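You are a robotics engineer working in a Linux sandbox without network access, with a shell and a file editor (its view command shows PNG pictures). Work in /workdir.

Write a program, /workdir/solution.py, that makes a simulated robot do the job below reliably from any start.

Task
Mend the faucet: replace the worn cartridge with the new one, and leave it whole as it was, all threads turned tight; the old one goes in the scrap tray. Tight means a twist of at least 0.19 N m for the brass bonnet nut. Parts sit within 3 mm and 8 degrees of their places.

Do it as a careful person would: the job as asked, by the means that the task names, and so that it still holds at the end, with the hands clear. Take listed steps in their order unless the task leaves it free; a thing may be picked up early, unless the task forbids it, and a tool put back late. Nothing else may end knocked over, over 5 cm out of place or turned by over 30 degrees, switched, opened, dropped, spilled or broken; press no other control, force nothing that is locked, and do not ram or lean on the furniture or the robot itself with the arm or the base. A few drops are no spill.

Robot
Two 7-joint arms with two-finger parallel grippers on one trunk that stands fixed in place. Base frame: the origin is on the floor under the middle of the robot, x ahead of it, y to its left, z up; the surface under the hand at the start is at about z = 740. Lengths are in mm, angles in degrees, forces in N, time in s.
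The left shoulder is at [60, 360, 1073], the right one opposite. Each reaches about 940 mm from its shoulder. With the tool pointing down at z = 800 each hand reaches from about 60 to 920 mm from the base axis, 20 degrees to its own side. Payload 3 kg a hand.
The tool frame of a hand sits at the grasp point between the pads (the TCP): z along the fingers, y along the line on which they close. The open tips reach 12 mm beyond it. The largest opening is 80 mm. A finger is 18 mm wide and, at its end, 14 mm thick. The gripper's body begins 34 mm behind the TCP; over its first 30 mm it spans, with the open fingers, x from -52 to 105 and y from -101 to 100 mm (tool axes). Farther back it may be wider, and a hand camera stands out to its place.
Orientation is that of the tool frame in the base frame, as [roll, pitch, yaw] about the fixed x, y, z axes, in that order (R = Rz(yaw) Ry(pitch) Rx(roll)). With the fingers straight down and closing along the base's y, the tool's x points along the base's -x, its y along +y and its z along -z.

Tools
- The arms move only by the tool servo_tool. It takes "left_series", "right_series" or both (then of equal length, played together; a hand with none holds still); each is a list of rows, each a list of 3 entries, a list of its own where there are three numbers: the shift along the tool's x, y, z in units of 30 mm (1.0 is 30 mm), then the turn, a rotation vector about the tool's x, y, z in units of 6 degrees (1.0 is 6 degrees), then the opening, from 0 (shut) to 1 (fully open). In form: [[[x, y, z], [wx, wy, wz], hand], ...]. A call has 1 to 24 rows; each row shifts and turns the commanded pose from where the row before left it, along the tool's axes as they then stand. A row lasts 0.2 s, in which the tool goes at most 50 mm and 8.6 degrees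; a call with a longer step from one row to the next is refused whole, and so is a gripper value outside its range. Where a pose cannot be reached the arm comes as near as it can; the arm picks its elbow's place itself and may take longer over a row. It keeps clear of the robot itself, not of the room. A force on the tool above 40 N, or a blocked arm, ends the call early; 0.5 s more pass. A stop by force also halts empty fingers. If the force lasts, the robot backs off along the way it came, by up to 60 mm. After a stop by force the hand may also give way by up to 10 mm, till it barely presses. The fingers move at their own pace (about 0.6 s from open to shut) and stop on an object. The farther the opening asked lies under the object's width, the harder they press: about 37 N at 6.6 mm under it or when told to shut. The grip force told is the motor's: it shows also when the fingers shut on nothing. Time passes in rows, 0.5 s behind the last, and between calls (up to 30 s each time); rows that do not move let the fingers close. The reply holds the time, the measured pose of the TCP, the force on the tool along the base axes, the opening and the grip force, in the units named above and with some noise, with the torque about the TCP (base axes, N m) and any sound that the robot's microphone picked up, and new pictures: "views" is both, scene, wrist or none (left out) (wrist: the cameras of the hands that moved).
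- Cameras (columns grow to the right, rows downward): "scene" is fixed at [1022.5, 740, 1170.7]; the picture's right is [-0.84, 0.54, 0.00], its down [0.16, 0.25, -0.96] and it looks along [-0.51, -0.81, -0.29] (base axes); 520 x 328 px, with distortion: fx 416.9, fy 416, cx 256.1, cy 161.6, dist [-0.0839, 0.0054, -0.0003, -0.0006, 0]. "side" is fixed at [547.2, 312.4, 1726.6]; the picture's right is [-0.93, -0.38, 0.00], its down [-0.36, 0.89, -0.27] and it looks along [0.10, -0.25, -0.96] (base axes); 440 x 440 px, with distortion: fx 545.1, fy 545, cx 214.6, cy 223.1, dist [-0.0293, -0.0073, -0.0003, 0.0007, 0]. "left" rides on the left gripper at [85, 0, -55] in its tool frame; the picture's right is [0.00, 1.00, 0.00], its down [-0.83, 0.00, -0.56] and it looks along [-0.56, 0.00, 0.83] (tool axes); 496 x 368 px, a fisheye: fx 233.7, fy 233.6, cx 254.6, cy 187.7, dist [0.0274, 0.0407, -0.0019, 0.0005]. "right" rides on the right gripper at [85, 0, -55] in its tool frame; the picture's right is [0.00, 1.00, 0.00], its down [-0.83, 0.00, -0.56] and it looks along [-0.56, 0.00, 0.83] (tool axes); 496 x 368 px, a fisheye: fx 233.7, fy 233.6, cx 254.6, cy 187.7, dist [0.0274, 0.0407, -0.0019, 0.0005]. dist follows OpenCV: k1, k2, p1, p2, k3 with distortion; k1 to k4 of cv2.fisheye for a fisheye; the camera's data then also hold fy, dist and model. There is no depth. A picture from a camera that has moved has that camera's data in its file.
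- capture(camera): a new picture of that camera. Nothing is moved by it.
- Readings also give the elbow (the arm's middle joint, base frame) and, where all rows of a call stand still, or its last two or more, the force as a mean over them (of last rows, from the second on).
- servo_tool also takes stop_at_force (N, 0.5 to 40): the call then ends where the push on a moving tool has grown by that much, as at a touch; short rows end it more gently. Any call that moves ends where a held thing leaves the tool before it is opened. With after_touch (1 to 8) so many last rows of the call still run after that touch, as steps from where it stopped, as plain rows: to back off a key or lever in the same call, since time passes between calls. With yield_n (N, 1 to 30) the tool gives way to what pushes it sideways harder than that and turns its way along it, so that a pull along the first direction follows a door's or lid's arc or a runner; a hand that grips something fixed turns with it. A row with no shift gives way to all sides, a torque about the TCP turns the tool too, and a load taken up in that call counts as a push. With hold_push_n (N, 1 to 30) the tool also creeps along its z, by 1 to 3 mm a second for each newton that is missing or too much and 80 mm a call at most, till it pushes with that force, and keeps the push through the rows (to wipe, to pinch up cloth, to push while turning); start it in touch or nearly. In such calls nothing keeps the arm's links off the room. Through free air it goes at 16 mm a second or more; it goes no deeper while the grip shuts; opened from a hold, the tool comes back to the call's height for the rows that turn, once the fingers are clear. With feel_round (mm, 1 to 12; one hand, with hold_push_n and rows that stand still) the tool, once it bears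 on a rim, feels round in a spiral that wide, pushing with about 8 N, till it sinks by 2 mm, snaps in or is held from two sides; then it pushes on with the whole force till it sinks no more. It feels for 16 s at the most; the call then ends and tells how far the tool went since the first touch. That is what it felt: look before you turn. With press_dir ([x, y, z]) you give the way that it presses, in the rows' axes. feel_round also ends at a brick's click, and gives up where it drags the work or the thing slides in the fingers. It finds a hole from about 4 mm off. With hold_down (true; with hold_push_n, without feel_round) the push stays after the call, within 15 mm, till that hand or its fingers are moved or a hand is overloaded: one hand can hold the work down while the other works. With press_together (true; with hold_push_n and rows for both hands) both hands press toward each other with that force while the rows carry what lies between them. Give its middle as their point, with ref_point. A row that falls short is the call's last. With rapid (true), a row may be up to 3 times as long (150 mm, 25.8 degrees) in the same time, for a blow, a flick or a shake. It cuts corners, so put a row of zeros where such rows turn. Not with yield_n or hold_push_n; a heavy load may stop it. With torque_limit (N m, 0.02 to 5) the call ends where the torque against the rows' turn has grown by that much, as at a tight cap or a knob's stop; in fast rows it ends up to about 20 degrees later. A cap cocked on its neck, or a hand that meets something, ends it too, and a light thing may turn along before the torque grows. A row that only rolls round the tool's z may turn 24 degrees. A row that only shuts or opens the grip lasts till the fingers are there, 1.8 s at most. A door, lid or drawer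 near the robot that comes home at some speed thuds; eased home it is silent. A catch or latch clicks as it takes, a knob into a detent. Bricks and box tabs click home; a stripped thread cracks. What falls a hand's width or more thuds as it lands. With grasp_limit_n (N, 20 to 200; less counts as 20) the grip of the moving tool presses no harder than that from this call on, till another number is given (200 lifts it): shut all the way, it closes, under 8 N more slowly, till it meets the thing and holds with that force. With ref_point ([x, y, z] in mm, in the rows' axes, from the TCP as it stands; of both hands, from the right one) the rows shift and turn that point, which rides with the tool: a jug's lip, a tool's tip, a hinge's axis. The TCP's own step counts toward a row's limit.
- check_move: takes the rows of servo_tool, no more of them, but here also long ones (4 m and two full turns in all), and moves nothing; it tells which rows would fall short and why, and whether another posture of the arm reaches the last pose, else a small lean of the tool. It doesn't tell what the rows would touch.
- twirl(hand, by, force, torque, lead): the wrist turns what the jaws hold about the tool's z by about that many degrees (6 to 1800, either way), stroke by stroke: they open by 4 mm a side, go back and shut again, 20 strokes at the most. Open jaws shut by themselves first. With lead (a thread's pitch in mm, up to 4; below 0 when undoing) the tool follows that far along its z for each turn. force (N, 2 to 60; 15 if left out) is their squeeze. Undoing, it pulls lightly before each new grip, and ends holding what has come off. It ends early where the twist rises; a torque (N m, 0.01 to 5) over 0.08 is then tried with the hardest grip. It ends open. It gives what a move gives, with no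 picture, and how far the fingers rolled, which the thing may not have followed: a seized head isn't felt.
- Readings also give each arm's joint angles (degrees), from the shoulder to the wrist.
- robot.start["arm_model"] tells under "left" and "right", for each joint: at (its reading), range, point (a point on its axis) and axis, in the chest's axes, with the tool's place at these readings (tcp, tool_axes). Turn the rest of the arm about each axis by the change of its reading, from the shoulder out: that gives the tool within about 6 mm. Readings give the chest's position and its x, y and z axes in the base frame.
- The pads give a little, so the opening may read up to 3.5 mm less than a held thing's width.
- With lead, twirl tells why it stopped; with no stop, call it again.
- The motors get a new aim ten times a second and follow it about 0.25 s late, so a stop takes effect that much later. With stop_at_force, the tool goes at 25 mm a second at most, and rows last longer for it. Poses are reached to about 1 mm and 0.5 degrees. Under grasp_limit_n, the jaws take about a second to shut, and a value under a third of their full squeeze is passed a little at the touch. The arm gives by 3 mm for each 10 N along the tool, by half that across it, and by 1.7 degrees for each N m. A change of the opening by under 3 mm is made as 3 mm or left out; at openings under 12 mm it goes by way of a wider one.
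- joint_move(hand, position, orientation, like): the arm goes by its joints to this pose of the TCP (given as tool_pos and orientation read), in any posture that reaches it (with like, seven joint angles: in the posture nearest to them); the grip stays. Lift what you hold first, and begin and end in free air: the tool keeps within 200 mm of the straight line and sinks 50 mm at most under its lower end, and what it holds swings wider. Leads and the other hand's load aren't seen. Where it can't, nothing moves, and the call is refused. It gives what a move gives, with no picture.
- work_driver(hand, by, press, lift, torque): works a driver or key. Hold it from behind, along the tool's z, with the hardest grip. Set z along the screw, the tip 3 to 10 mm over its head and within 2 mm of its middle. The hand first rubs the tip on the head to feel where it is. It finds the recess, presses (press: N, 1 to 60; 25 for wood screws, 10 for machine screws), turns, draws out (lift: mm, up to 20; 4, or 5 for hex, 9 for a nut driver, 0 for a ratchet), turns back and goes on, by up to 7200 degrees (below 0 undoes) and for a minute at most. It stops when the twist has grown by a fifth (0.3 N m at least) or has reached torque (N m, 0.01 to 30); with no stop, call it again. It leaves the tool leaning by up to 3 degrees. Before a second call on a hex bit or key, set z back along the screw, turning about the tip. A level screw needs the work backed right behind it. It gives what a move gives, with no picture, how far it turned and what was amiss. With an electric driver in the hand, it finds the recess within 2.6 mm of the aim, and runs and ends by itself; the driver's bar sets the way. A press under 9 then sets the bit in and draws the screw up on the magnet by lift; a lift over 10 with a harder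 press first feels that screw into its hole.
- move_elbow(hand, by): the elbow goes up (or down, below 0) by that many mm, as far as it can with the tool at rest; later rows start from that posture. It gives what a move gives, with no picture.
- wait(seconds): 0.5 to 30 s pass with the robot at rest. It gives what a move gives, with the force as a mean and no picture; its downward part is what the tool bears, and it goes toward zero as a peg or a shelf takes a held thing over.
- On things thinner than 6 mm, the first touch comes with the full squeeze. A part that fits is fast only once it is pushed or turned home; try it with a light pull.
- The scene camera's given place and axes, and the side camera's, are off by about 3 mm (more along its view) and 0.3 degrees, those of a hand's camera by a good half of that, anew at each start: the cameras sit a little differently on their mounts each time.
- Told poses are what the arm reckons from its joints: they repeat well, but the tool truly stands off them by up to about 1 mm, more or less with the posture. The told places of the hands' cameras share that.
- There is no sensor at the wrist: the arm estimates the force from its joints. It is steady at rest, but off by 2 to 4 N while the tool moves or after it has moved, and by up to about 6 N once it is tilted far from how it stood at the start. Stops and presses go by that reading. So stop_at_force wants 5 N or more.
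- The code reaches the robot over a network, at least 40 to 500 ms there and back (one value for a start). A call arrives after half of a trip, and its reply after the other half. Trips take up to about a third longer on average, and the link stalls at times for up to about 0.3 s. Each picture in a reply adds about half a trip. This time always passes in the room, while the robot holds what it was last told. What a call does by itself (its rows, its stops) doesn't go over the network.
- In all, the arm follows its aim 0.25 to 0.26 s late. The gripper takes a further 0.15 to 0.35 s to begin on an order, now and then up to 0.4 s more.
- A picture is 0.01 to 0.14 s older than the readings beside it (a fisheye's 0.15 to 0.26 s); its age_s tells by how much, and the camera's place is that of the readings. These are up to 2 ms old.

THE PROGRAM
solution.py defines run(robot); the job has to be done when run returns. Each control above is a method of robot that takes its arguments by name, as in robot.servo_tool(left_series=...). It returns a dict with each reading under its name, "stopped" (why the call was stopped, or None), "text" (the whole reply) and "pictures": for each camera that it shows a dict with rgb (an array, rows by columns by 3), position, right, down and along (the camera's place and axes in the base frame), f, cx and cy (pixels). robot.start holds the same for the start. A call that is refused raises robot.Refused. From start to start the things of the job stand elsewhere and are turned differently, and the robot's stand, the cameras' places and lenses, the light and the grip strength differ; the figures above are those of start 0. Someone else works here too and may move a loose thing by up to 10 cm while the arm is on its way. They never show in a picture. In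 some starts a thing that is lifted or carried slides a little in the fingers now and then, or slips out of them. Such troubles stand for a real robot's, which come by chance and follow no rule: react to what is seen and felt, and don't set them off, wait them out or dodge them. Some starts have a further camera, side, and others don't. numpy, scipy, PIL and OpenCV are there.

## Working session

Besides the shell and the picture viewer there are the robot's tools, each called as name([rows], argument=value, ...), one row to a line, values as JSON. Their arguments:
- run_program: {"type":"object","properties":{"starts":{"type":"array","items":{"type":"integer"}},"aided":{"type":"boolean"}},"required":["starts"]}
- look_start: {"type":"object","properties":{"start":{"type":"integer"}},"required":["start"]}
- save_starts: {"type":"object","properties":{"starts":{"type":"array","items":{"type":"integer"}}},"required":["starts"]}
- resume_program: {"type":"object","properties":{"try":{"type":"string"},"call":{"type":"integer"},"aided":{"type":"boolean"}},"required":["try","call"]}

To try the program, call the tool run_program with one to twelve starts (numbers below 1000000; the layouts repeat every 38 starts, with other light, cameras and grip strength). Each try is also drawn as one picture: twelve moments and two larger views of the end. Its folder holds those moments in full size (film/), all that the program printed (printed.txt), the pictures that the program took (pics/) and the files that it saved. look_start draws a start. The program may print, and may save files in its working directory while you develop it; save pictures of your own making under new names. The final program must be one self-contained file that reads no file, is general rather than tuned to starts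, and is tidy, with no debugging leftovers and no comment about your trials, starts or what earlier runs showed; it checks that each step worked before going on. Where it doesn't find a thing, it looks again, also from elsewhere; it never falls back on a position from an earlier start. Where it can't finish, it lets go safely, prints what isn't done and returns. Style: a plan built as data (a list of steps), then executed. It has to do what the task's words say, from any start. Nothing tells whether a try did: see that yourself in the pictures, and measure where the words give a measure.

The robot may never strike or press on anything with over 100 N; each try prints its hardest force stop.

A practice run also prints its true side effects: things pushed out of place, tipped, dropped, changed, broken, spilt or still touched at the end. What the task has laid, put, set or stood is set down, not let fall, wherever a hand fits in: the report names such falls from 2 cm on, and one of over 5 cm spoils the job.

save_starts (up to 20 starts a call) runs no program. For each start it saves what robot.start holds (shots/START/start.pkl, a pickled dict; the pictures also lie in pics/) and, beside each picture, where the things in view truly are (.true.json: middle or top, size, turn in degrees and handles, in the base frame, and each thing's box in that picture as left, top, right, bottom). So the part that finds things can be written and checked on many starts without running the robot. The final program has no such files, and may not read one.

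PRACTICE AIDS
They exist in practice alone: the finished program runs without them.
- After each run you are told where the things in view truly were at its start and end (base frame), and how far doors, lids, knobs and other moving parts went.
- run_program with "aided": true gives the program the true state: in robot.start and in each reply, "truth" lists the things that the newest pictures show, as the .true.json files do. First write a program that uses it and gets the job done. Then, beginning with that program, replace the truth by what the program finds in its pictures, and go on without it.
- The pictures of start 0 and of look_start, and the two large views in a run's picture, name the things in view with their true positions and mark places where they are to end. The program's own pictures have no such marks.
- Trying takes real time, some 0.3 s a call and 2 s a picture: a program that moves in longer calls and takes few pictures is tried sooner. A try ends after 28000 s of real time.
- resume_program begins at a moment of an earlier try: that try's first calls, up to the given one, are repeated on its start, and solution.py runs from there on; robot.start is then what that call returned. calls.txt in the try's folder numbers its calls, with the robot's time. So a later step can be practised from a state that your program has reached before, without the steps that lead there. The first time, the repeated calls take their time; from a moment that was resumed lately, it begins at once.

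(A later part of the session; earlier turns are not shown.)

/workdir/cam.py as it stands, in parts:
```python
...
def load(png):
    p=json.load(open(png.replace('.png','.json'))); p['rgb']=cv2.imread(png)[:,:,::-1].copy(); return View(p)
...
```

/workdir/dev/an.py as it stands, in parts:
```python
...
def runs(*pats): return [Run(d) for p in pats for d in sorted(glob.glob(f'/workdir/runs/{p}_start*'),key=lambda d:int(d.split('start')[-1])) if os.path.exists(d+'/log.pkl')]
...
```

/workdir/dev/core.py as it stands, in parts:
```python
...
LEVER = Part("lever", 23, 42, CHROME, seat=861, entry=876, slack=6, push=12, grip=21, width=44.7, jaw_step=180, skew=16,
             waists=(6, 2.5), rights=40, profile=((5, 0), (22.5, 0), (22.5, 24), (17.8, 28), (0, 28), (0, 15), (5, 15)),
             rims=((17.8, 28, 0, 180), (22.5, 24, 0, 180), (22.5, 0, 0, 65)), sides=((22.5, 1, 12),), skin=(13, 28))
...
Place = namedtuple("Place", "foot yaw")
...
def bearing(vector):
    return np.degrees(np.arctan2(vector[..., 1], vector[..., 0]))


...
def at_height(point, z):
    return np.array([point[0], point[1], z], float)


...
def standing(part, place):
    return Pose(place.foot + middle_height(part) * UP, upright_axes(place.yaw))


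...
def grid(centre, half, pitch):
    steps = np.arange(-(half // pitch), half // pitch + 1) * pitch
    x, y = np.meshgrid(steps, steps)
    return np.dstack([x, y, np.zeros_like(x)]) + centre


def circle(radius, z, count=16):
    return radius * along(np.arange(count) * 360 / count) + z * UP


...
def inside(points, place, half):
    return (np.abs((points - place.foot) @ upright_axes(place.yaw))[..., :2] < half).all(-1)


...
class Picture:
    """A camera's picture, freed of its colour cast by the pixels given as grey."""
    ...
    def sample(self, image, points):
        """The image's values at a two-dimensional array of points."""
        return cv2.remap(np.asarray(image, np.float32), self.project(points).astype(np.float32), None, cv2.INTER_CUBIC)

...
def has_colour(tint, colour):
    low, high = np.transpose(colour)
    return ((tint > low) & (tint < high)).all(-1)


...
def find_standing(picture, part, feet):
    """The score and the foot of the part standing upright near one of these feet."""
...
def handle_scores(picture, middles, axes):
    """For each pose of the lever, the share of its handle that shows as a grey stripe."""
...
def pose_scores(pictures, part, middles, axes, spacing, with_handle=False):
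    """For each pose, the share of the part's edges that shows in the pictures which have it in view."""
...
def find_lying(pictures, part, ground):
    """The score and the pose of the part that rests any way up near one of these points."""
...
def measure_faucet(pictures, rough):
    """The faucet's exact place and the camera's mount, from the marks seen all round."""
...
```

run_program(starts=[144,145,146,147,148,149,150,151,152,153,154,155])

```text
start 144: the program ran to its end; ended at 456 s after 217 calls; force stops 0; side effects: mixer ring is still touched; picture: runs/068_start144/film.png
truly, at the start (base frame, mm): new cartridge middle [547.0, -119.0, 777.0], turned 130.0 degrees; faucet lever middle [644.0, -35.0, 879.0], turned -135.0 degrees; chrome dome middle [619.0, -60.0, 834.0], turned -135.0 degrees; scrap tray top [656.0, 81.0, 744.0], turned -110.0 degrees; scrap tray middle [656.0, 81.0, 752.0], turned -110.0 degrees; blue liner tile middle [745.0, 250.0, 748.0], turned -45.0 degrees; green tile middle [764.0, 320.0, 745.0], turned -135.0 degrees; patterned tile middle [820.0, 264.0, 745.0], turned 45.0 degrees; blue liner tile middle [841.0, 155.0, 748.0], turned -45.0 degrees; faucet leaflet middle [805.0, -169.0, 873.0], turned -132.0 degrees; green tile middle [820.0, 376.0, 745.0], turned -135.0 degrees; long white tile middle [894.0, 190.0, 745.0], turned -45.0 degrees; patterned tile middle [876.0, 320.0, 745.0], turned -135.0 degrees
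truly, at the end (base frame, mm): new cartridge middle [547.0, -119.0, 777.0], turned 130.0 degrees; limit ring middle [679.0, 85.0, 1047.0], turned -114.0 degrees; faucet lever middle [523.0, 72.0, 760.0], turned -135.0 degrees; brass bonnet nut middle [415.0, -36.0, 761.0], turned 148.0 degrees; chrome dome middle [486.0, -48.0, 764.0], turned 105.0 degrees; worn cartridge middle [620.0, -61.0, 839.0], turned -135.0 degrees; scrap tray top [663.0, 85.0, 744.0], turned -110.0 degrees; scrap tray middle [663.0, 85.0, 752.0], turned -110.0 degrees; blue liner tile middle [745.0, 250.0, 748.0], turned -45.0 degrees; blue liner tile middle [841.0, 155.0, 748.0], turned -45.0 degrees; faucet leaflet middle [805.0, -169.0, 873.0], turned -132.0 degrees; patterned tile middle [820.0, 264.0, 745.0], turned 45.0 degrees; green tile middle [764.0, 320.0, 745.0], turned -135.0 degrees; long white tile middle [894.0, 190.0, 745.0], turned -45.0 degrees; patterned tile middle [876.0, 320.0, 745.0], turned -135.0 degrees; green tile middle [820.0, 376.0, 745.0], turned -135.0 degrees
While trying to take off the ring: the ring slipped out of the jaws.
While trying to take off the ring: the arm was stopped (stopped in row 19 (right hand): the held thing left the tool; the commanded pose is now the measured one).
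While trying to take off the ring: something is in the way of the hand.
While trying to take off the ring: something is in the way of the hand.
While trying to take off the ring: something is in the way of the hand.
While trying to take off the ring: something is in the way of the hand.
While trying to take off the ring: something is in the way of the hand.
Not done: take off the ring; put the worn cartridge in the tray; push in the new cartridge; put the ring back; put the nut back; tighten the nut; push the dome back on; push the lever back on; take the hand away.

start 145: the program ran to its end; ended at 589 s after 334 calls; force stops 0; side effects: none; picture: runs/068_start145/film.png
truly, at the start (base frame, mm): new cartridge middle [683.0, 71.0, 777.0], turned 124.0 degrees; faucet lever middle [679.0, -70.0, 879.0], turned -135.0 degrees; chrome dome middle [654.0, -95.0, 834.0], turned -135.0 degrees; scrap tray top [798.0, 58.0, 744.0], turned -146.0 degrees; blue liner tile middle [781.0, 215.0, 748.0], turned -45.0 degrees; green tile middle [800.0, 285.0, 745.0], turned -135.0 degrees; patterned tile middle [856.0, 229.0, 745.0], turned 45.0 degrees; scrap tray middle [798.0, 58.0, 752.0], turned -146.0 degrees; green tile middle [856.0, 341.0, 745.0], turned -135.0 degrees
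truly, at the end (base frame, mm): new cartridge middle [656.0, -97.0, 839.0], turned -135.0 degrees; faucet lever middle [679.0, -71.0, 879.0], turned -135.0 degrees; chrome dome middle [654.0, -95.0, 834.0], turned -135.0 degrees; worn cartridge middle [805.0, 60.0, 781.0], turned -171.0 degrees; scrap tray top [798.0, 58.0, 744.0], turned -146.0 degrees; faucet leaflet middle [917.0, -196.0, 873.0], turned -127.0 degrees; scrap tray middle [798.0, 58.0, 752.0], turned -146.0 degrees; blue liner tile middle [876.0, 119.0, 748.0], turned -45.0 degrees
The faucet is mended.

start 146: the program ran to its end; ended at 710 s after 359 calls; force stops 0; side effects: none; picture: runs/068_start146/film.png
truly, at the start (base frame, mm): new cartridge middle [567.0, -198.0, 777.0], turned -175.0 degrees; faucet lever middle [679.0, -70.0, 879.0], turned -135.0 degrees; chrome dome middle [654.0, -95.0, 834.0], turned -135.0 degrees; scrap tray top [638.0, 77.0, 744.0], turned -153.0 degrees; scrap tray middle [638.0, 77.0, 752.0], turned -153.0 degrees
truly, at the end (base frame, mm): new cartridge middle [656.0, -97.0, 839.0], turned -136.0 degrees; faucet lever middle [679.0, -71.0, 879.0], turned -136.0 degrees; chrome dome middle [654.0, -95.0, 834.0], turned -135.0 degrees; worn cartridge middle [639.0, 76.0, 781.0], turned -100.0 degrees; scrap tray top [638.0, 77.0, 744.0], turned -153.0 degrees; scrap tray middle [638.0, 77.0, 752.0], turned -153.0 degrees; faucet leaflet middle [908.0, -211.0, 873.0], turned -136.0 degrees; blue liner tile middle [876.0, 119.0, 748.0], turned -45.0 degrees
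The faucet is mended.

start 147: the program ran to its end; ended at 619 s after 353 calls; force stops 0; side effects: none; picture: runs/068_start147/film.png
truly, at the start (base frame, mm): new cartridge middle [663.0, 117.0, 777.0], turned -134.0 degrees; faucet lever middle [644.0, -35.0, 879.0], turned -135.0 degrees; chrome dome middle [619.0, -60.0, 834.0], turned -135.0 degrees; scrap tray top [525.0, 69.0, 744.0], turned -130.0 degrees; faucet leaflet middle [915.0, -224.0, 873.0], turned -137.0 degrees; scrap tray middle [525.0, 69.0, 752.0], turned -130.0 degrees; blue liner tile middle [745.0, 250.0, 748.0], turned -45.0 degrees
truly, at the end (base frame, mm): new cartridge middle [621.0, -61.0, 839.0], turned -135.0 degrees; faucet lever middle [644.0, -35.0, 879.0], turned -135.0 degrees; chrome dome middle [619.0, -60.0, 834.0], turned -134.0 degrees; worn cartridge middle [528.0, 67.0, 781.0], turned -100.0 degrees; scrap tray top [525.0, 69.0, 744.0], turned -130.0 degrees; scrap tray middle [525.0, 69.0, 752.0], turned -130.0 degrees; faucet leaflet middle [915.0, -224.0, 873.0], turned -137.0 degrees; blue liner tile middle [841.0, 155.0, 748.0], turned -45.0 degrees
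While trying to push the dome back on: something is in the way of the hand.
The faucet is mended.

start 148: the program ran to its end; ended at 592 s after 341 calls; force stops 0; side effects: none; picture: runs/068_start148/film.png
truly, at the start (base frame, mm): new cartridge middle [531.0, -91.0, 777.0], turned 21.0 degrees; faucet lever middle [714.0, -106.0, 879.0], turned -135.0 degrees; chrome dome middle [689.0, -131.0, 834.0], turned -135.0 degrees; scrap tray top [688.0, 74.0, 744.0], turned -142.0 degrees; scrap tray middle [688.0, 74.0, 752.0], turned -142.0 degrees; blue liner tile middle [816.0, 180.0, 748.0], turned -45.0 degrees; green tile middle [835.0, 250.0, 745.0], turned -135.0 degrees
truly, at the end (base frame, mm): new cartridge middle [691.0, -132.0, 839.0], turned -135.0 degrees; faucet lever middle [715.0, -105.0, 879.0], turned -135.0 degrees; chrome dome middle [689.0, -131.0, 834.0], turned -135.0 degrees; worn cartridge middle [689.0, 75.0, 781.0], turned -100.0 degrees; scrap tray top [688.0, 74.0, 744.0], turned -142.0 degrees; faucet leaflet middle [924.0, -241.0, 873.0], turned -121.0 degrees; scrap tray middle [688.0, 74.0, 752.0], turned -142.0 degrees; blue liner tile middle [911.0, 84.0, 748.0], turned -45.0 degrees
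While trying to take off the ring: the ring is not where it should be.
The faucet is mended.

start 149: the program ran to its end; ended at 525 s after 304 calls; force stops 0; side effects: none; picture: runs/068_start149/film.png
truly, at the start (base frame, mm): new cartridge middle [589.0, -109.0, 777.0], turned 14.0 degrees; faucet lever middle [714.0, -106.0, 879.0], turned -135.0 degrees; chrome dome middle [689.0, -131.0, 834.0], turned -135.0 degrees; scrap tray top [702.0, 52.0, 744.0], turned -159.0 degrees; scrap tray middle [702.0, 52.0, 752.0], turned -159.0 degrees; faucet leaflet middle [956.0, -273.0, 873.0], turned -125.0 degrees; blue liner tile middle [816.0, 180.0, 748.0], turned -45.0 degrees
truly, at the end (base frame, mm): new cartridge middle [691.0, -132.0, 839.0], turned -135.0 degrees; faucet lever middle [715.0, -106.0, 879.0], turned -135.0 degrees; chrome dome middle [689.0, -131.0, 834.0], turned -135.0 degrees; worn cartridge middle [704.0, 52.0, 781.0], turned -120.0 degrees; scrap tray top [702.0, 52.0, 744.0], turned -159.0 degrees; scrap tray middle [702.0, 52.0, 752.0], turned -159.0 degrees; faucet leaflet middle [956.0, -273.0, 873.0], turned -125.0 degrees; blue liner tile middle [911.0, 84.0, 748.0], turned -45.0 degrees
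The faucet is mended.

start 150: the program ran to its end; ended at 966 s after 295 calls; force stops 0; side effects: none; picture: runs/068_start150/film.png
truly, at the start (base frame, mm): new cartridge middle [611.0, -190.0, 777.0], turned 151.0 degrees; faucet lever middle [679.0, -70.0, 879.0], turned -135.0 degrees; chrome dome middle [654.0, -95.0, 834.0], turned -135.0 degrees; scrap tray top [573.0, 11.0, 744.0], turned 163.0 degrees; scrap tray middle [573.0, 11.0, 752.0], turned 163.0 degrees
truly, at the end (base frame, mm): new cartridge middle [611.0, -190.0, 777.0], turned 151.0 degrees; faucet lever middle [682.0, -68.0, 879.0], turned -135.0 degrees; chrome dome middle [654.0, -95.0, 834.0], turned -135.0 degrees; scrap tray top [573.0, 11.0, 744.0], turned 163.0 degrees; faucet leaflet middle [907.0, -200.0, 873.0], turned -151.0 degrees; scrap tray middle [573.0, 11.0, 752.0], turned 163.0 degrees; blue liner tile middle [876.0, 119.0, 748.0], turned -45.0 degrees; long white tile middle [930.0, 155.0, 745.0], turned -45.0 degrees
While trying to take off the lever: the arm was stopped (stopped in row 2 (right hand): the held thing left the tool; the commanded pose is now the measured one).
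While trying to take off the lever: the lever is not to be seen.
While trying to take off the lever: the arm was stopped (out of reach).
While trying to take off the lever: the arm was stopped (out of reach).
While trying to take off the lever: the arm was stopped (out of reach).
Not done: take off the lever; take off the dome; unscrew the nut; take off the ring; put the worn cartridge in the tray; push in the new cartridge; put the ring back; put the nut back; tighten the nut; push the dome back on; push the lever back on; take the hand away.

start 151: the program ran to its end; ended at 653 s after 403 calls; force stops 0; side effects: none; picture: runs/068_start151/film.png
truly, at the start (base frame, mm): new cartridge middle [537.0, -32.0, 777.0], turned -64.0 degrees; faucet lever middle [644.0, -35.0, 879.0], turned -135.0 degrees; chrome dome middle [619.0, -60.0, 834.0], turned -135.0 degrees; scrap tray top [615.0, 92.0, 744.0], turned -165.0 degrees; blue liner tile middle [745.0, 250.0, 748.0], turned -45.0 degrees; green tile middle [764.0, 320.0, 745.0], turned -135.0 degrees; scrap tray middle [615.0, 92.0, 752.0], turned -165.0 degrees; patterned tile middle [820.0, 264.0, 745.0], turned 45.0 degrees
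truly, at the end (base frame, mm): new cartridge middle [621.0, -61.0, 839.0], turned -135.0 degrees; faucet lever middle [644.0, -35.0, 879.0], turned -135.0 degrees; chrome dome middle [619.0, -60.0, 834.0], turned -135.0 degrees; worn cartridge middle [619.0, 89.0, 781.0], turned -100.0 degrees; scrap tray top [615.0, 92.0, 744.0], turned -165.0 degrees; scrap tray middle [615.0, 92.0, 752.0], turned -165.0 degrees; faucet leaflet middle [945.0, -178.0, 873.0], turned -131.0 degrees; blue liner tile middle [841.0, 155.0, 748.0], turned -45.0 degrees
The faucet is mended.

start 152: the program ran to its end; ended at 1562 s after 957 calls; force stops 1, the hardest at 40 N; side effects: mixer lever on the floor; picture: runs/068_start152/film.png
truly, at the start (base frame, mm): new cartridge middle [454.0, -26.0, 777.0], turned 97.0 degrees; faucet lever middle [644.0, -35.0, 879.0], turned -135.0 degrees; chrome dome middle [619.0, -60.0, 834.0], turned -135.0 degrees; scrap tray top [601.0, 104.0, 744.0], turned -153.0 degrees; scrap tray middle [601.0, 104.0, 752.0], turned -153.0 degrees; blue liner tile middle [745.0, 250.0, 748.0], turned -45.0 degrees; green tile middle [764.0, 320.0, 745.0], turned -135.0 degrees; patterned tile middle [820.0, 264.0, 745.0], turned 45.0 degrees; blue liner tile middle [841.0, 155.0, 748.0], turned -45.0 degrees; long white tile middle [894.0, 190.0, 745.0], turned -45.0 degrees; green tile middle [820.0, 376.0, 745.0], turned -135.0 degrees; faucet leaflet middle [849.0, -96.0, 873.0], turned -134.0 degrees; patterned tile middle [876.0, 320.0, 745.0], turned -135.0 degrees
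truly, at the end (base frame, mm): new cartridge middle [620.0, -61.0, 839.0], turned -135.0 degrees; faucet lever middle [311.0, -298.0, 18.0], turned -158.0 degrees; brass bonnet nut middle [619.0, -60.0, 833.0], turned -143.0 degrees; chrome dome middle [619.0, -60.0, 834.0], turned -135.0 degrees; worn cartridge middle [604.0, 103.0, 781.0], turned -100.0 degrees; scrap tray top [601.0, 104.0, 744.0], turned -153.0 degrees; scrap tray middle [601.0, 104.0, 752.0], turned -153.0 degrees; faucet leaflet middle [849.0, -96.0, 873.0], turned -134.0 degrees
While trying to push the lever back on: the arm was stopped (stopped in row 4 (right hand): the held thing left the tool; the commanded pose is now the measured one).
While trying to push the lever back on: the lever does not stay straight in the jaws.
While trying to push the lever back on: the lever does not stay straight in the jaws.
While trying to push the lever back on: the lever does not stay straight in the jaws.
While trying to push the lever back on: the lever does not stay straight in the jaws.
While trying to push the lever back on: the lever does not stay straight in the jaws.
While trying to push the lever back on: the arm was stopped (stopped in row 5 (right hand): the held thing left the tool; the commanded pose is now the measured one).
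Not done: push the lever back on; take the hand away.

start 153: the program ran to its end; ended at 598 s after 323 calls; force stops 0; side effects: none; picture: runs/068_start153/film.png
truly, at the start (base frame, mm): new cartridge middle [675.0, -82.0, 777.0], turned 163.0 degrees; faucet lever middle [780.0, -70.0, 879.0], turned -90.0 degrees; chrome dome middle [780.0, -105.0, 834.0], turned -90.0 degrees; scrap tray top [734.0, 60.0, 744.0], turned -58.0 degrees; blue liner tile middle [650.0, 204.0, 748.0], turned 0.0 degrees; green tile middle [614.0, 267.0, 745.0], turned -90.0 degrees; green tile middle [614.0, 346.0, 745.0], turned -90.0 degrees; patterned tile middle [693.0, 267.0, 745.0], turned 90.0 degrees
truly, at the end (base frame, mm): new cartridge middle [782.0, -105.0, 839.0], turned -90.0 degrees; faucet lever middle [780.0, -69.0, 879.0], turned -90.0 degrees; chrome dome middle [780.0, -105.0, 834.0], turned -90.0 degrees; worn cartridge middle [716.0, 71.0, 781.0], turned 180.0 degrees; scrap tray top [734.0, 60.0, 744.0], turned -58.0 degrees; scrap tray middle [734.0, 60.0, 752.0], turned -58.0 degrees; faucet leaflet middle [1082.0, -47.0, 873.0], turned -104.0 degrees; blue liner tile middle [785.0, 204.0, 748.0], turned 0.0 degrees
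While trying to unscrew the nut: the arm was stopped (stopped in row 20 (right hand): the held thing left the tool; the commanded pose is now the measured one).
The faucet is mended.

start 154: the program ran to its end; ended at 599 s after 362 calls; force stops 0; side effects: none; picture: runs/068_start154/film.png
truly, at the start (base frame, mm): new cartridge middle [619.0, -100.0, 777.0], turned -120.0 degrees; faucet lever middle [679.0, 71.0, 879.0], turned -135.0 degrees; chrome dome middle [654.0, 46.0, 834.0], turned -135.0 degrees; scrap tray top [669.0, 176.0, 744.0], turned 16.0 degrees; scrap tray middle [669.0, 176.0, 752.0], turned 16.0 degrees; faucet leaflet middle [839.0, -80.0, 873.0], turned -133.0 degrees; blue liner tile middle [781.0, 356.0, 748.0], turned -45.0 degrees
truly, at the end (base frame, mm): new cartridge middle [656.0, 44.0, 839.0], turned -135.0 degrees; faucet lever middle [680.0, 71.0, 879.0], turned -135.0 degrees; chrome dome middle [654.0, 46.0, 834.0], turned -135.0 degrees; worn cartridge middle [672.0, 175.0, 781.0], turned -130.0 degrees; scrap tray top [669.0, 176.0, 744.0], turned 16.0 degrees; faucet leaflet middle [839.0, -80.0, 873.0], turned -133.0 degrees; scrap tray middle [669.0, 176.0, 752.0], turned 16.0 degrees; blue liner tile middle [876.0, 261.0, 748.0], turned -45.0 degrees
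The faucet is mended.

start 155: the program ran to its end; ended at 729 s after 366 calls; force stops 0; side effects: none; picture: runs/068_start155/film.png
truly, at the start (base frame, mm): new cartridge middle [597.0, -114.0, 777.0], turned -143.0 degrees; faucet lever middle [644.0, 36.0, 879.0], turned -135.0 degrees; chrome dome middle [619.0, 11.0, 834.0], turned -135.0 degrees; scrap tray top [670.0, 180.0, 744.0], turned -136.0 degrees; faucet leaflet middle [861.0, -160.0, 873.0], turned -144.0 degrees; scrap tray middle [670.0, 180.0, 752.0], turned -136.0 degrees
truly, at the end (base frame, mm): new cartridge middle [621.0, 9.0, 839.0], turned -135.0 degrees; faucet lever middle [645.0, 35.0, 879.0], turned -135.0 degrees; chrome dome middle [619.0, 11.0, 834.0], turned -135.0 degrees; worn cartridge middle [671.0, 178.0, 781.0], turned -150.0 degrees; scrap tray top [670.0, 180.0, 744.0], turned -136.0 degrees; scrap tray middle [670.0, 180.0, 752.0], turned -136.0 degrees; faucet leaflet middle [861.0, -160.0, 873.0], turned -144.0 degrees; blue liner tile middle [841.0, 226.0, 748.0], turned -45.0 degrees
While trying to push in the new cartridge: the arm was stopped (stopped in row 4 (left hand): the held thing left the tool; the commanded pose is now the measured one).
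The faucet is mended.
```

```bash
cd /workdir; ls runs/068_start144 runs/068_start144/pics | head -30; head -5 runs/068_start144/calls.txt; sed -n 118,220p runs/068_start144/calls.txt | cut -c1-170
```

```text
runs/068_start144:
calls.txt
film
film.png
pics
printed.txt
solution.py

runs/068_start144/pics:
000_left.json
000_left.png
000_right.json
000_right.png
000_scene.json
000_scene.png
000_side.json
000_side.png
006_left.json
006_left.png
008_left.json
008_left.png
011_left.json
011_left.png
018_right.json
018_right.png
020_right.json
020_right.png
022_right.json
022_right.png
025_right.json
1 1.0 s servo_tool
2 2.9 s servo_tool
3 3.7 s servo_tool
4 6.2 s servo_tool
5 6.4 s capture
118 215.1 s servo_tool
119 216.0 s servo_tool
120 217.7 s servo_tool
121 220.4 s servo_tool
122 221.5 s servo_tool
123 225.4 s servo_tool
124 225.5 s capture
125 227.9 s servo_tool
126 229.8 s servo_tool
127 231.0 s servo_tool
128 233.1 s servo_tool
129 233.3 s capture
130 236.9 s servo_tool
131 237.1 s capture
132 240.7 s servo_tool
133 240.9 s capture
134 244.7 s servo_tool
135 244.8 s capture
136 253.9 s servo_tool
137 257.0 s servo_tool
138 258.3 s servo_tool
139 263.4 s servo_tool
140 264.7 s servo_tool
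141 266.5 s servo_tool
142 272.3 s servo_tool
143 275.2 s servo_tool
144 279.7 s servo_tool
145 279.9 s capture
146 283.7 s servo_tool
147 283.9 s capture
148 287.5 s servo_tool
149 287.7 s capture
150 291.3 s servo_tool
151 291.4 s capture
152 295.2 s servo_tool
153 295.4 s capture
154 298.9 s servo_tool
155 299.1 s capture
156 302.7 s servo_tool
157 302.9 s capture
158 306.7 s servo_tool
159 306.9 s capture
160 314.6 s servo_tool
161 315.8 s servo_tool
162 320.2 s servo_tool
163 321.5 s servo_tool
164 323.1 s servo_tool
165 327.4 s servo_tool
166 327.6 s capture
167 331.2 s servo_tool
168 331.4 s capture
169 335.0 s servo_tool
170 335.2 s capture
171 339.0 s servo_tool
172 339.2 s capture
173 347.3 s servo_tool
174 348.7 s servo_tool
175 353.1 s servo_tool
176 354.3 s servo_tool
177 356.2 s servo_tool
178 360.4 s servo_tool
179 360.6 s capture
180 364.2 s servo_tool
181 364.4 s capture
182 368.0 s servo_tool
183 368.2 s capture
184 372.0 s servo_tool
185 372.2 s capture
186 380.2 s servo_tool
187 381.6 s servo_tool
188 386.1 s servo_tool
189 387.3 s servo_tool
190 389.0 s servo_tool
191 393.2 s servo_tool
192 393.4 s capture
193 397.0 s servo_tool
194 397.2 s capture
195 400.8 s servo_tool
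196 401.0 s capture
197 404.8 s servo_tool
198 404.9 s capture
199 412.8 s servo_tool
200 414.1 s servo_tool
201 418.4 s servo_tool
202 419.6 s servo_tool
203 421.5 s servo_tool
204 425.8 s servo_tool
205 425.9 s capture
206 429.5 s servo_tool
207 429.7 s capture
208 433.4 s servo_tool
209 433.6 s capture
210 437.4 s servo_tool
211 437.6 s capture
212 445.6 s servo_tool
213 447.0 s servo_tool
214 451.5 s servo_tool
215 452.7 s servo_tool
216 454.4 s servo_tool
217 456.0 s servo_tool
```

View /workdir/runs/068_start144/film.png

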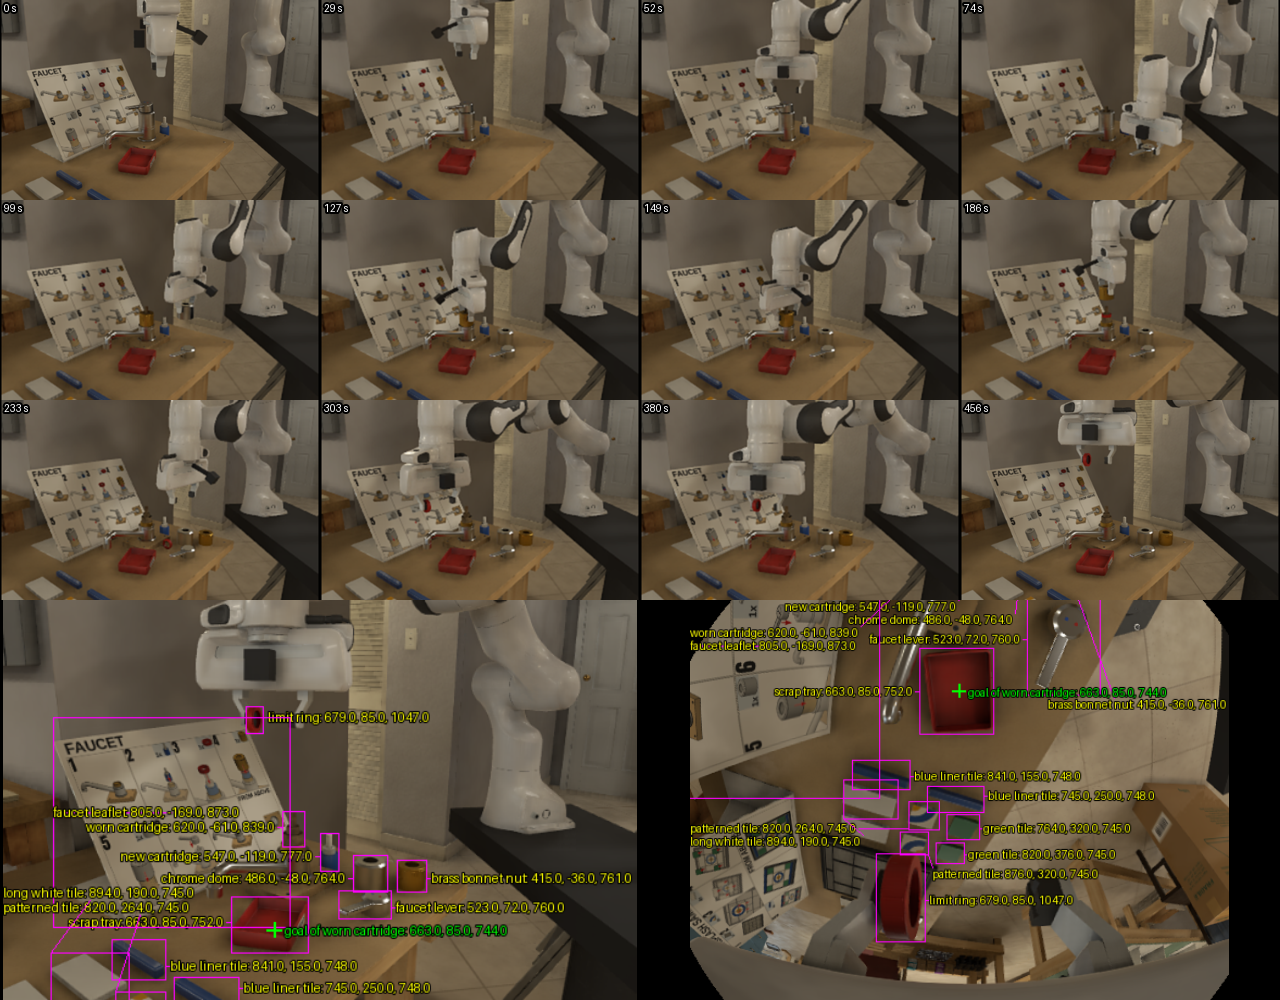

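View /workdir/runs/068_start150/film.png

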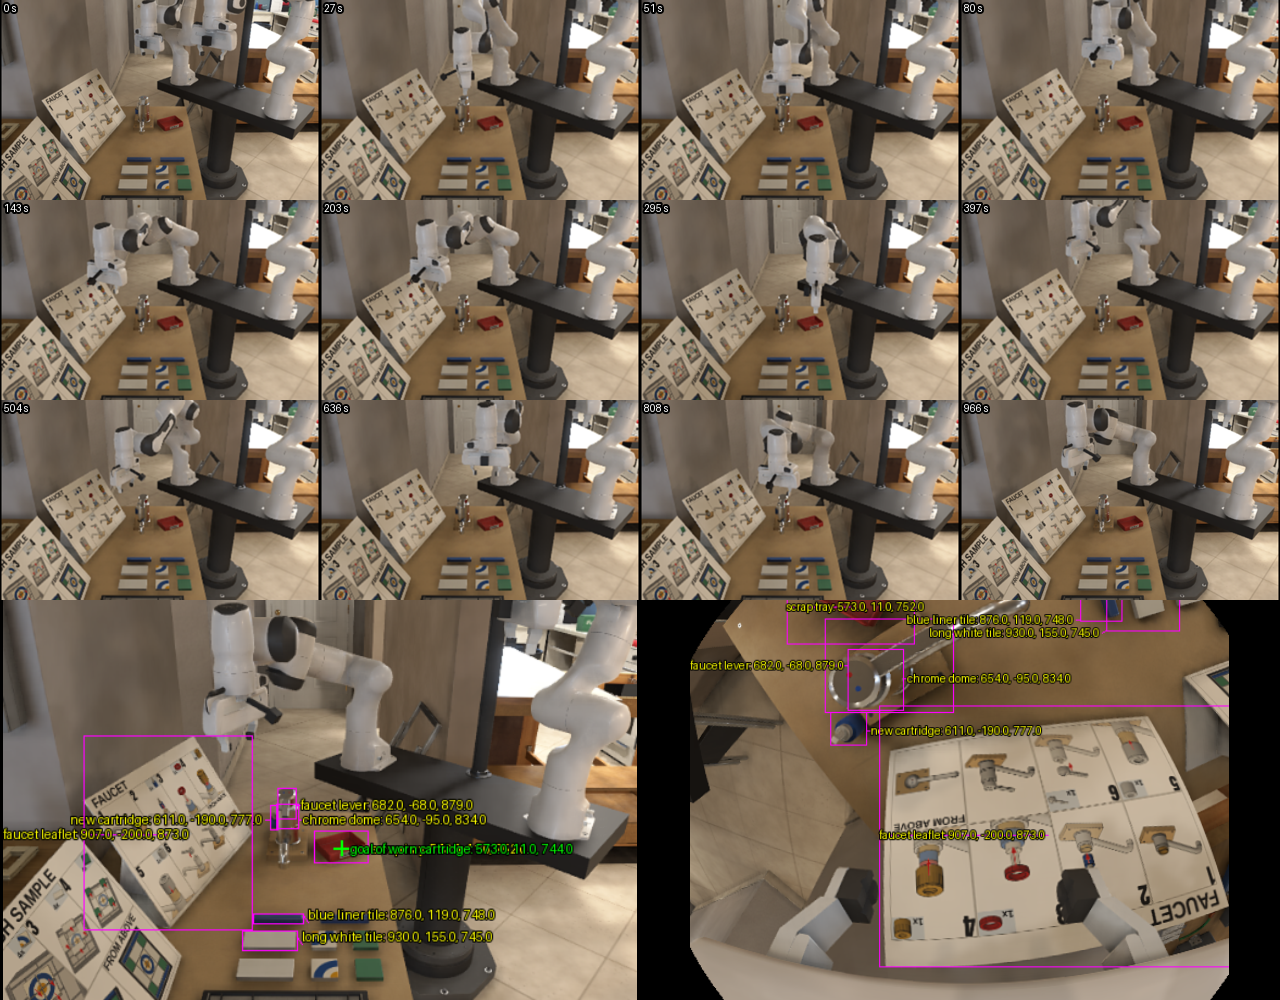

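View /workdir/runs/068_start152/film.png

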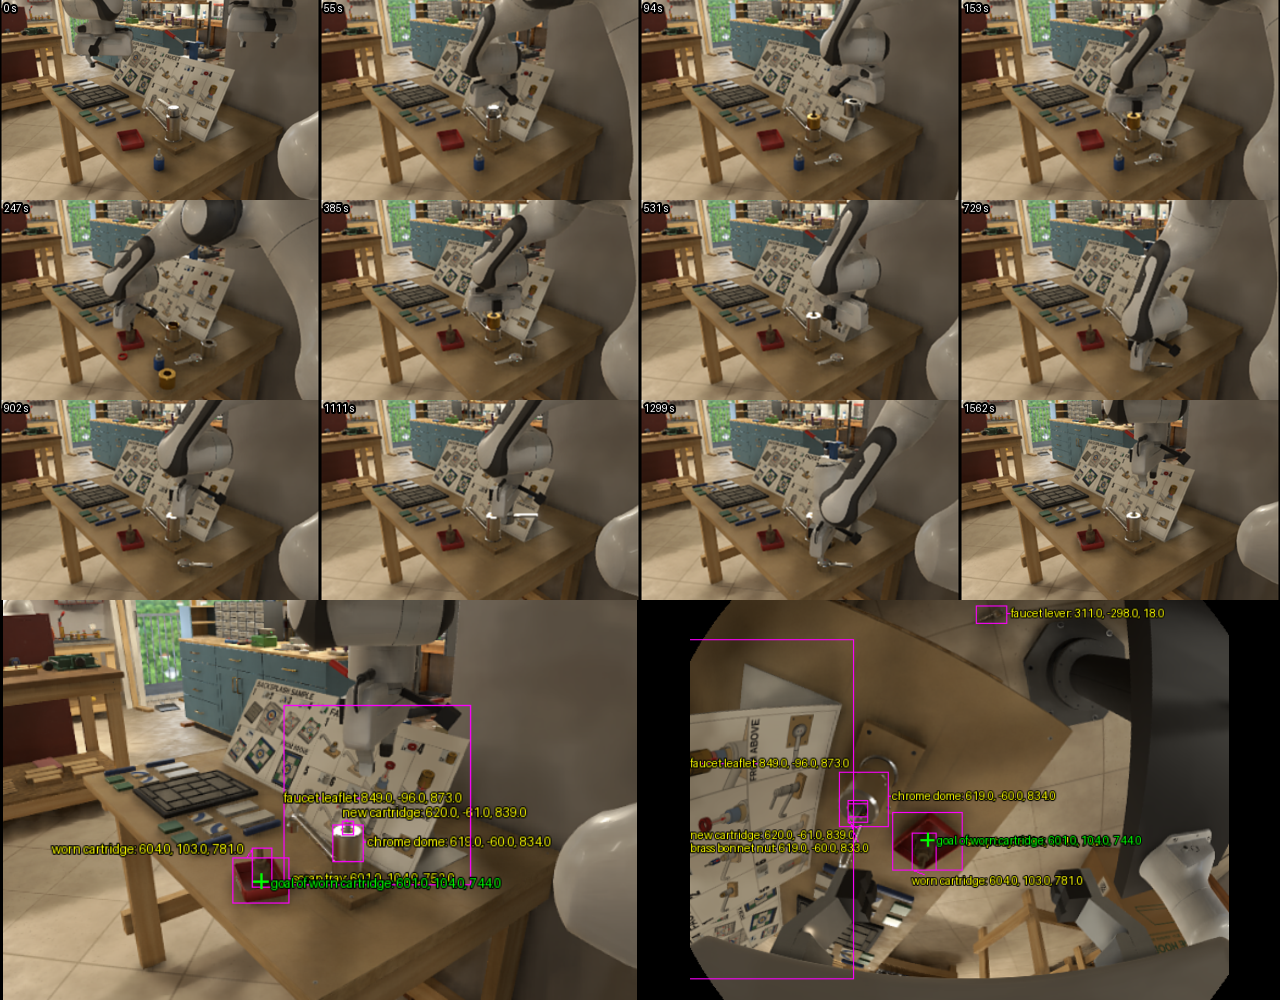

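```bash
cd /workdir; cat runs/068_start152/pics/008_*.json | head -c 900; echo; cat > dev/raw.py <<'EOF'
"""Pictures of untraced runs."""
import sys,glob,json,os,cv2,numpy as np
sys.path.insert(0,'/workdir'); sys.path.insert(0,'/workdir/dev')
import core as C
np.set_printoptions(precision=2,suppress=True,linewidth=200)
class Raw:
    def __init__(s,name):
        s.d='/workdir/runs/'+name; s.files=[f for f in sorted(glob.glob(s.d+'/pics/*.png'),key=lambda f:int(os.path.basename(f).split('_')[0])) if not os.path.basename(f).startswith('000')]
        s.calls=[int(l.split()[0]) for l in open(s.d+'/calls.txt') if 'capture' in l]; s.mount=np.zeros(6)
        s.side=s.files[-1].split('_')[-1][:-4]
        s.grey=np.concatenate([cv2.imread(f)[-12:-4:2,100:400:4,::-1] for f in s.files if s.side in f][:12])
    def pic(s,call):
        f=s.files[s.calls.index(call)]; j=json.load(open(f[:-4]+'.json')); j['rgb']=cv2.imread(f)[:,:,::-1].copy()
        p=C.Picture(j,s.grey,s.mount); p.n=call; p.file=f
        along,down,right=p.told[1][2],p.told[1][1],p.told[1][0]
        axes=np.column_stack([-0.83*down-0.56*along,right,-0.56*down+0.83*along]); axes/=np.linalg.norm(axes,axis=0)
        p.tool=(p.told[0]-axes@[85,0,-55],axes); return p
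def sheet(pics,name,cols=4,scale=0.8):
    ims=[]
    for p in pics:
        im=cv2.resize(p.rgb[:,:,::-1],None,fx=scale,fy=scale); t,a=p.tool
        cv2.putText(im,f'{p.n} {np.round(t).astype(int)} h{C.bearing(a[:,1])-90:.0f} l{np.degrees(np.arcsin(-a[2,0])):.0f}',(3,12),0,0.4,(0,255,255)); ims.append(im)
    ims+=[ims[0]*0]*(-len(ims)%cols); cv2.imwrite(name,np.vstack([np.hstack(ims[i:i+cols]) for i in range(0,len(ims),cols)]))
EOF
python3 - <<'EOF'
import sys; sys.path.insert(0,'dev')
from raw import *
R=Raw('068_start152'); print(len(R.files),len(R.calls))
cs=[c for c in R.calls if 290<c<470]
for c in cs:
    t,a=R.pic(c).tool; print(c,np.round(t),round(float(C.bearing(a[:,1])-90)),round(float(np.degrees(np.arcsin(-a[2,0])))),end=' | ')
EOF
```

```text
{"position": [581.3, 181.4, 1105.8], "right": [0.9404, 0.3402, -0.0007], "down": [0.2823, -0.7791, 0.5597], "along": [0.1899, -0.5266, -0.8286], "f": 233.7, "cx": 254.6, "cy": 187.7, "fy": 233.6, "dist": [0.0274, 0.0407, -0.0019, 0.0005], "model": "fisheye", "age_s": 0.217}
195 195
291 [619. -59. 898.] 45 0 | 294 [ 499. -146.  935.] -225 0 | 297 [ 499. -144.  808.] -225 0 | 305 [ 539. -126.  935.] -154 0 | 307 [ 518. -185.  935.] -249 0 | 309 [ 458. -165.  935.] 26 0 | 311 [ 478. -105.  935.] -59 0 | 313 [ 499. -149.  935.] -64 0 | 315 [ 499. -149.  935.] 26 0 | 317 [ 500. -149.  935.] -245 0 | 319 [ 500. -150.  935.] -154 0 | 321 [ 499. -149.  936.] -223 0 | 324 [ 499. -149.  808.] -223 0 | 327 [ 551. -193.  935.] -161 0 | 329 [ 552. -192.  935.] -251 0 | 331 [ 552. -193.  935.] 19 0 | 333 [ 552. -193.  935.] -71 0 | 335 [ 552. -194.  935.] -45 0 | 338 [ 552. -193.  808.] -45 0 | 344 [ 463. -107.  935.] 75 0 | 350 [ 463. -107.  811.] 75 0 | 353 [ 463. -108.  935.] 75 0 | 356 [ 462. -109.  808.] 75 0 | 362 [ 463. -107.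  935.] 75 0 | 368 [ 462. -109.  812.] 75 0 | 371 [ 463. -106.  935.] 76 0 | 374 [ 464. -107.  808.] 76 0 | 380 [ 463. -108.  935.] 76 0 | 386 [ 462. -107.  811.] 76 0 | 389 [ 463. -107.  936.] 75 0 | 392 [ 463. -107.  808.] 75 0 | 398 [ 463. -107.  936.] 75 0 | 404 [ 463. -108.  811.] 75 0 | 407 [ 462. -108.  935.] 76 0 | 410 [ 462. -109.  808.] 76 0 | 416 [ 462. -108.  935.] 76 0 | 422 [ 462. -108.  812.] 76 0 | 425 [ 462. -107.  935.] 75 0 | 428 [ 463. -107.  808.] 75 0 | 434 [ 463. -108.  936.] 75 0 | 440 [ 463. -108.  811.] 75 0 | 443 [ 463. -108.  935.] 75 0 | 446 [ 462. -108.  808.] 75 0 | 452 [ 463. -107.  935.] 75 0 | 458 [ 462. -108.  812.] 75 0 | 461 [ 462. -108.  935.] 76 0 | 464 [ 463. -107.  808.] 76 0 | 
```

```bash
cd /workdir; cat > t60.py <<'EOF'
import sys; sys.path.insert(0,'dev')
from raw import *
R=Raw('068_start150'); print(R.calls[:24],R.calls[-8:])
close=[R.pic(c) for c in R.calls[3:10]]
fa,R.mount=C.measure_faucet(close,C.Place(np.array([654.,-95,0]),45.)); print(fa,R.mount)
pics=[R.pic(c) for c in R.calls[10:14]]
on=C.at_height(fa.foot,C.LEVER.seat)+np.arange(0,60,2.)[:,None]*C.UP
s,p=C.find_lying(pics,C.LEVER,on); print(s,p)
m=C.standing(C.LEVER,C.Place(on[0],fa.yaw))
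for q in pics:
    print(q.n,C.pose_scores([q],C.LEVER,m.middle[None],m.axes[None],3.)*1.5,C.handle_scores(q,m.middle[None],m.axes[None]),C.find_standing(q,C.LEVER,C.grid(on[0],8,0.7)),C.has_colour(q.sample(q.tint,on[:1,None]+C.circle(17,23,8)),C.CHROME).mean())
sheet(pics+[R.pic(c) for c in R.calls[-4:]],'view/c1.png')
EOF
python3 t60.py; tail -12 runs/068_start150/calls.txt | tr '\n' ';'
```

```text
[5, 7, 9, 14, 16, 18, 20, 22, 24, 26, 37, 39, 41, 43, 45, 47, 49, 51, 53, 55, 57, 59, 61, 63] [279, 281, 283, 285, 287, 289, 291, 293]
Place(foot=array([653.3 , -95.44,   0.  ]), yaw=np.float64(45.06849834623399)) [0.1  0.92 0.04 0.09 0.08 0.05]
0.3756314036857788 Pose(middle=array([656.35, -92.12, 884.06]), axes=array([[ 0.7 , -0.68,  0.21],
       [ 0.64,  0.73,  0.23],
       [-0.31, -0.02,  0.95]]))
37 [0.03] [0.21] (np.float64(0.18677352577189962), array([659.81, -98.86, 861.  ])) 1.0
39 [-0.01] [0.14] (np.float64(0.24306388490876032), array([647.06, -96.74, 861.  ])) 1.0
41 [-0.1] [0.26] (np.float64(0.11935184094024782), array([ 660.65, -102.75,  861.  ])) 1.0
43 [0.08] [0.44] (np.float64(0.297544411557428), array([655.81, -89.52, 861.  ])) 1.0
284 912.6 s servo_tool;285 912.8 s capture;286 931.7 s servo_tool;287 931.9 s capture;288 935.7 s servo_tool;289 935.8 s capture;290 939.5 s servo_tool;291 939.7 s capture;292 943.3 s servo_tool;293 943.5 s capture;294 964.5 s servo_tool;295 966.0 s servo_tool;
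```

View /workdir/view/c1.png

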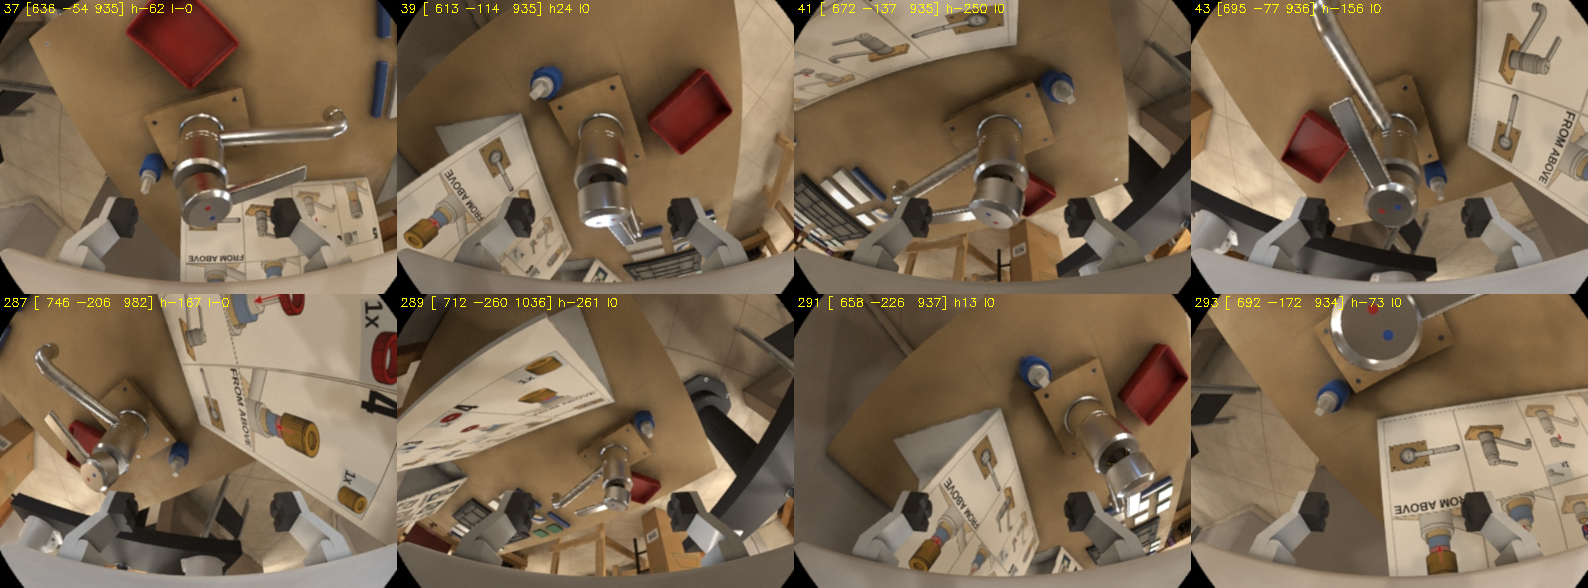

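```bash
cd /workdir; cat > t61.py <<'EOF'
import sys; sys.path.insert(0,'dev')
from raw import *
R=Raw('068_start144')
close=[R.pic(c) for c in R.calls[3:10]]
fa,R.mount=C.measure_faucet(close,C.Place(np.array([619.,-60,0]),45.)); print(fa,R.mount)
allp=[]
for cs in ((129,131,133,135),(145,147,149,151),(153,155,157,159),(166,168,170,172)):
    pics=[R.pic(c) for c in cs]; c=np.mean([p.tool[0] for p in pics],0); allp+=pics[:2]
    g=C.grid(C.at_height(c,740),120,3.).reshape(-1,3); g[C.inside(g,C.Place(np.array([656.,81,0]),-110.),C.TRAY_HALF),2]=744
    s,p=C.find_lying(pics,C.RING,g); print(cs,c,s,p.middle,p.axes[:,2])
sheet(allp,'view/c1.png')
EOF
python3 t61.py
```

```text
Place(foot=array([618.32, -60.37,   0.  ]), yaw=np.float64(44.892402554253174)) [0.12 0.4  0.43 0.29 0.15 0.09]
(129, 131, 133, 135) [546.37  11.56 935.04] 0.5926739536889172 [554.04 -10.3  756.69] [0.7  0.71 0.  ]
(145, 147, 149, 151) [560.64  86.97 935.12] 0.31655069115108575 [680.79 124.25 750.63] [0.31 0.94 0.12]
(153, 155, 157, 159) [669.63 121.52 935.15] 0.3488614058397883 [684.81 131.28 751.32] [-0.24 -0.97 -0.04]
(166, 168, 170, 172) [677.33 124.9  935.16] 0.37035610169127603 [682.9  131.73 751.72] [-0.27 -0.96 -0.03]
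```

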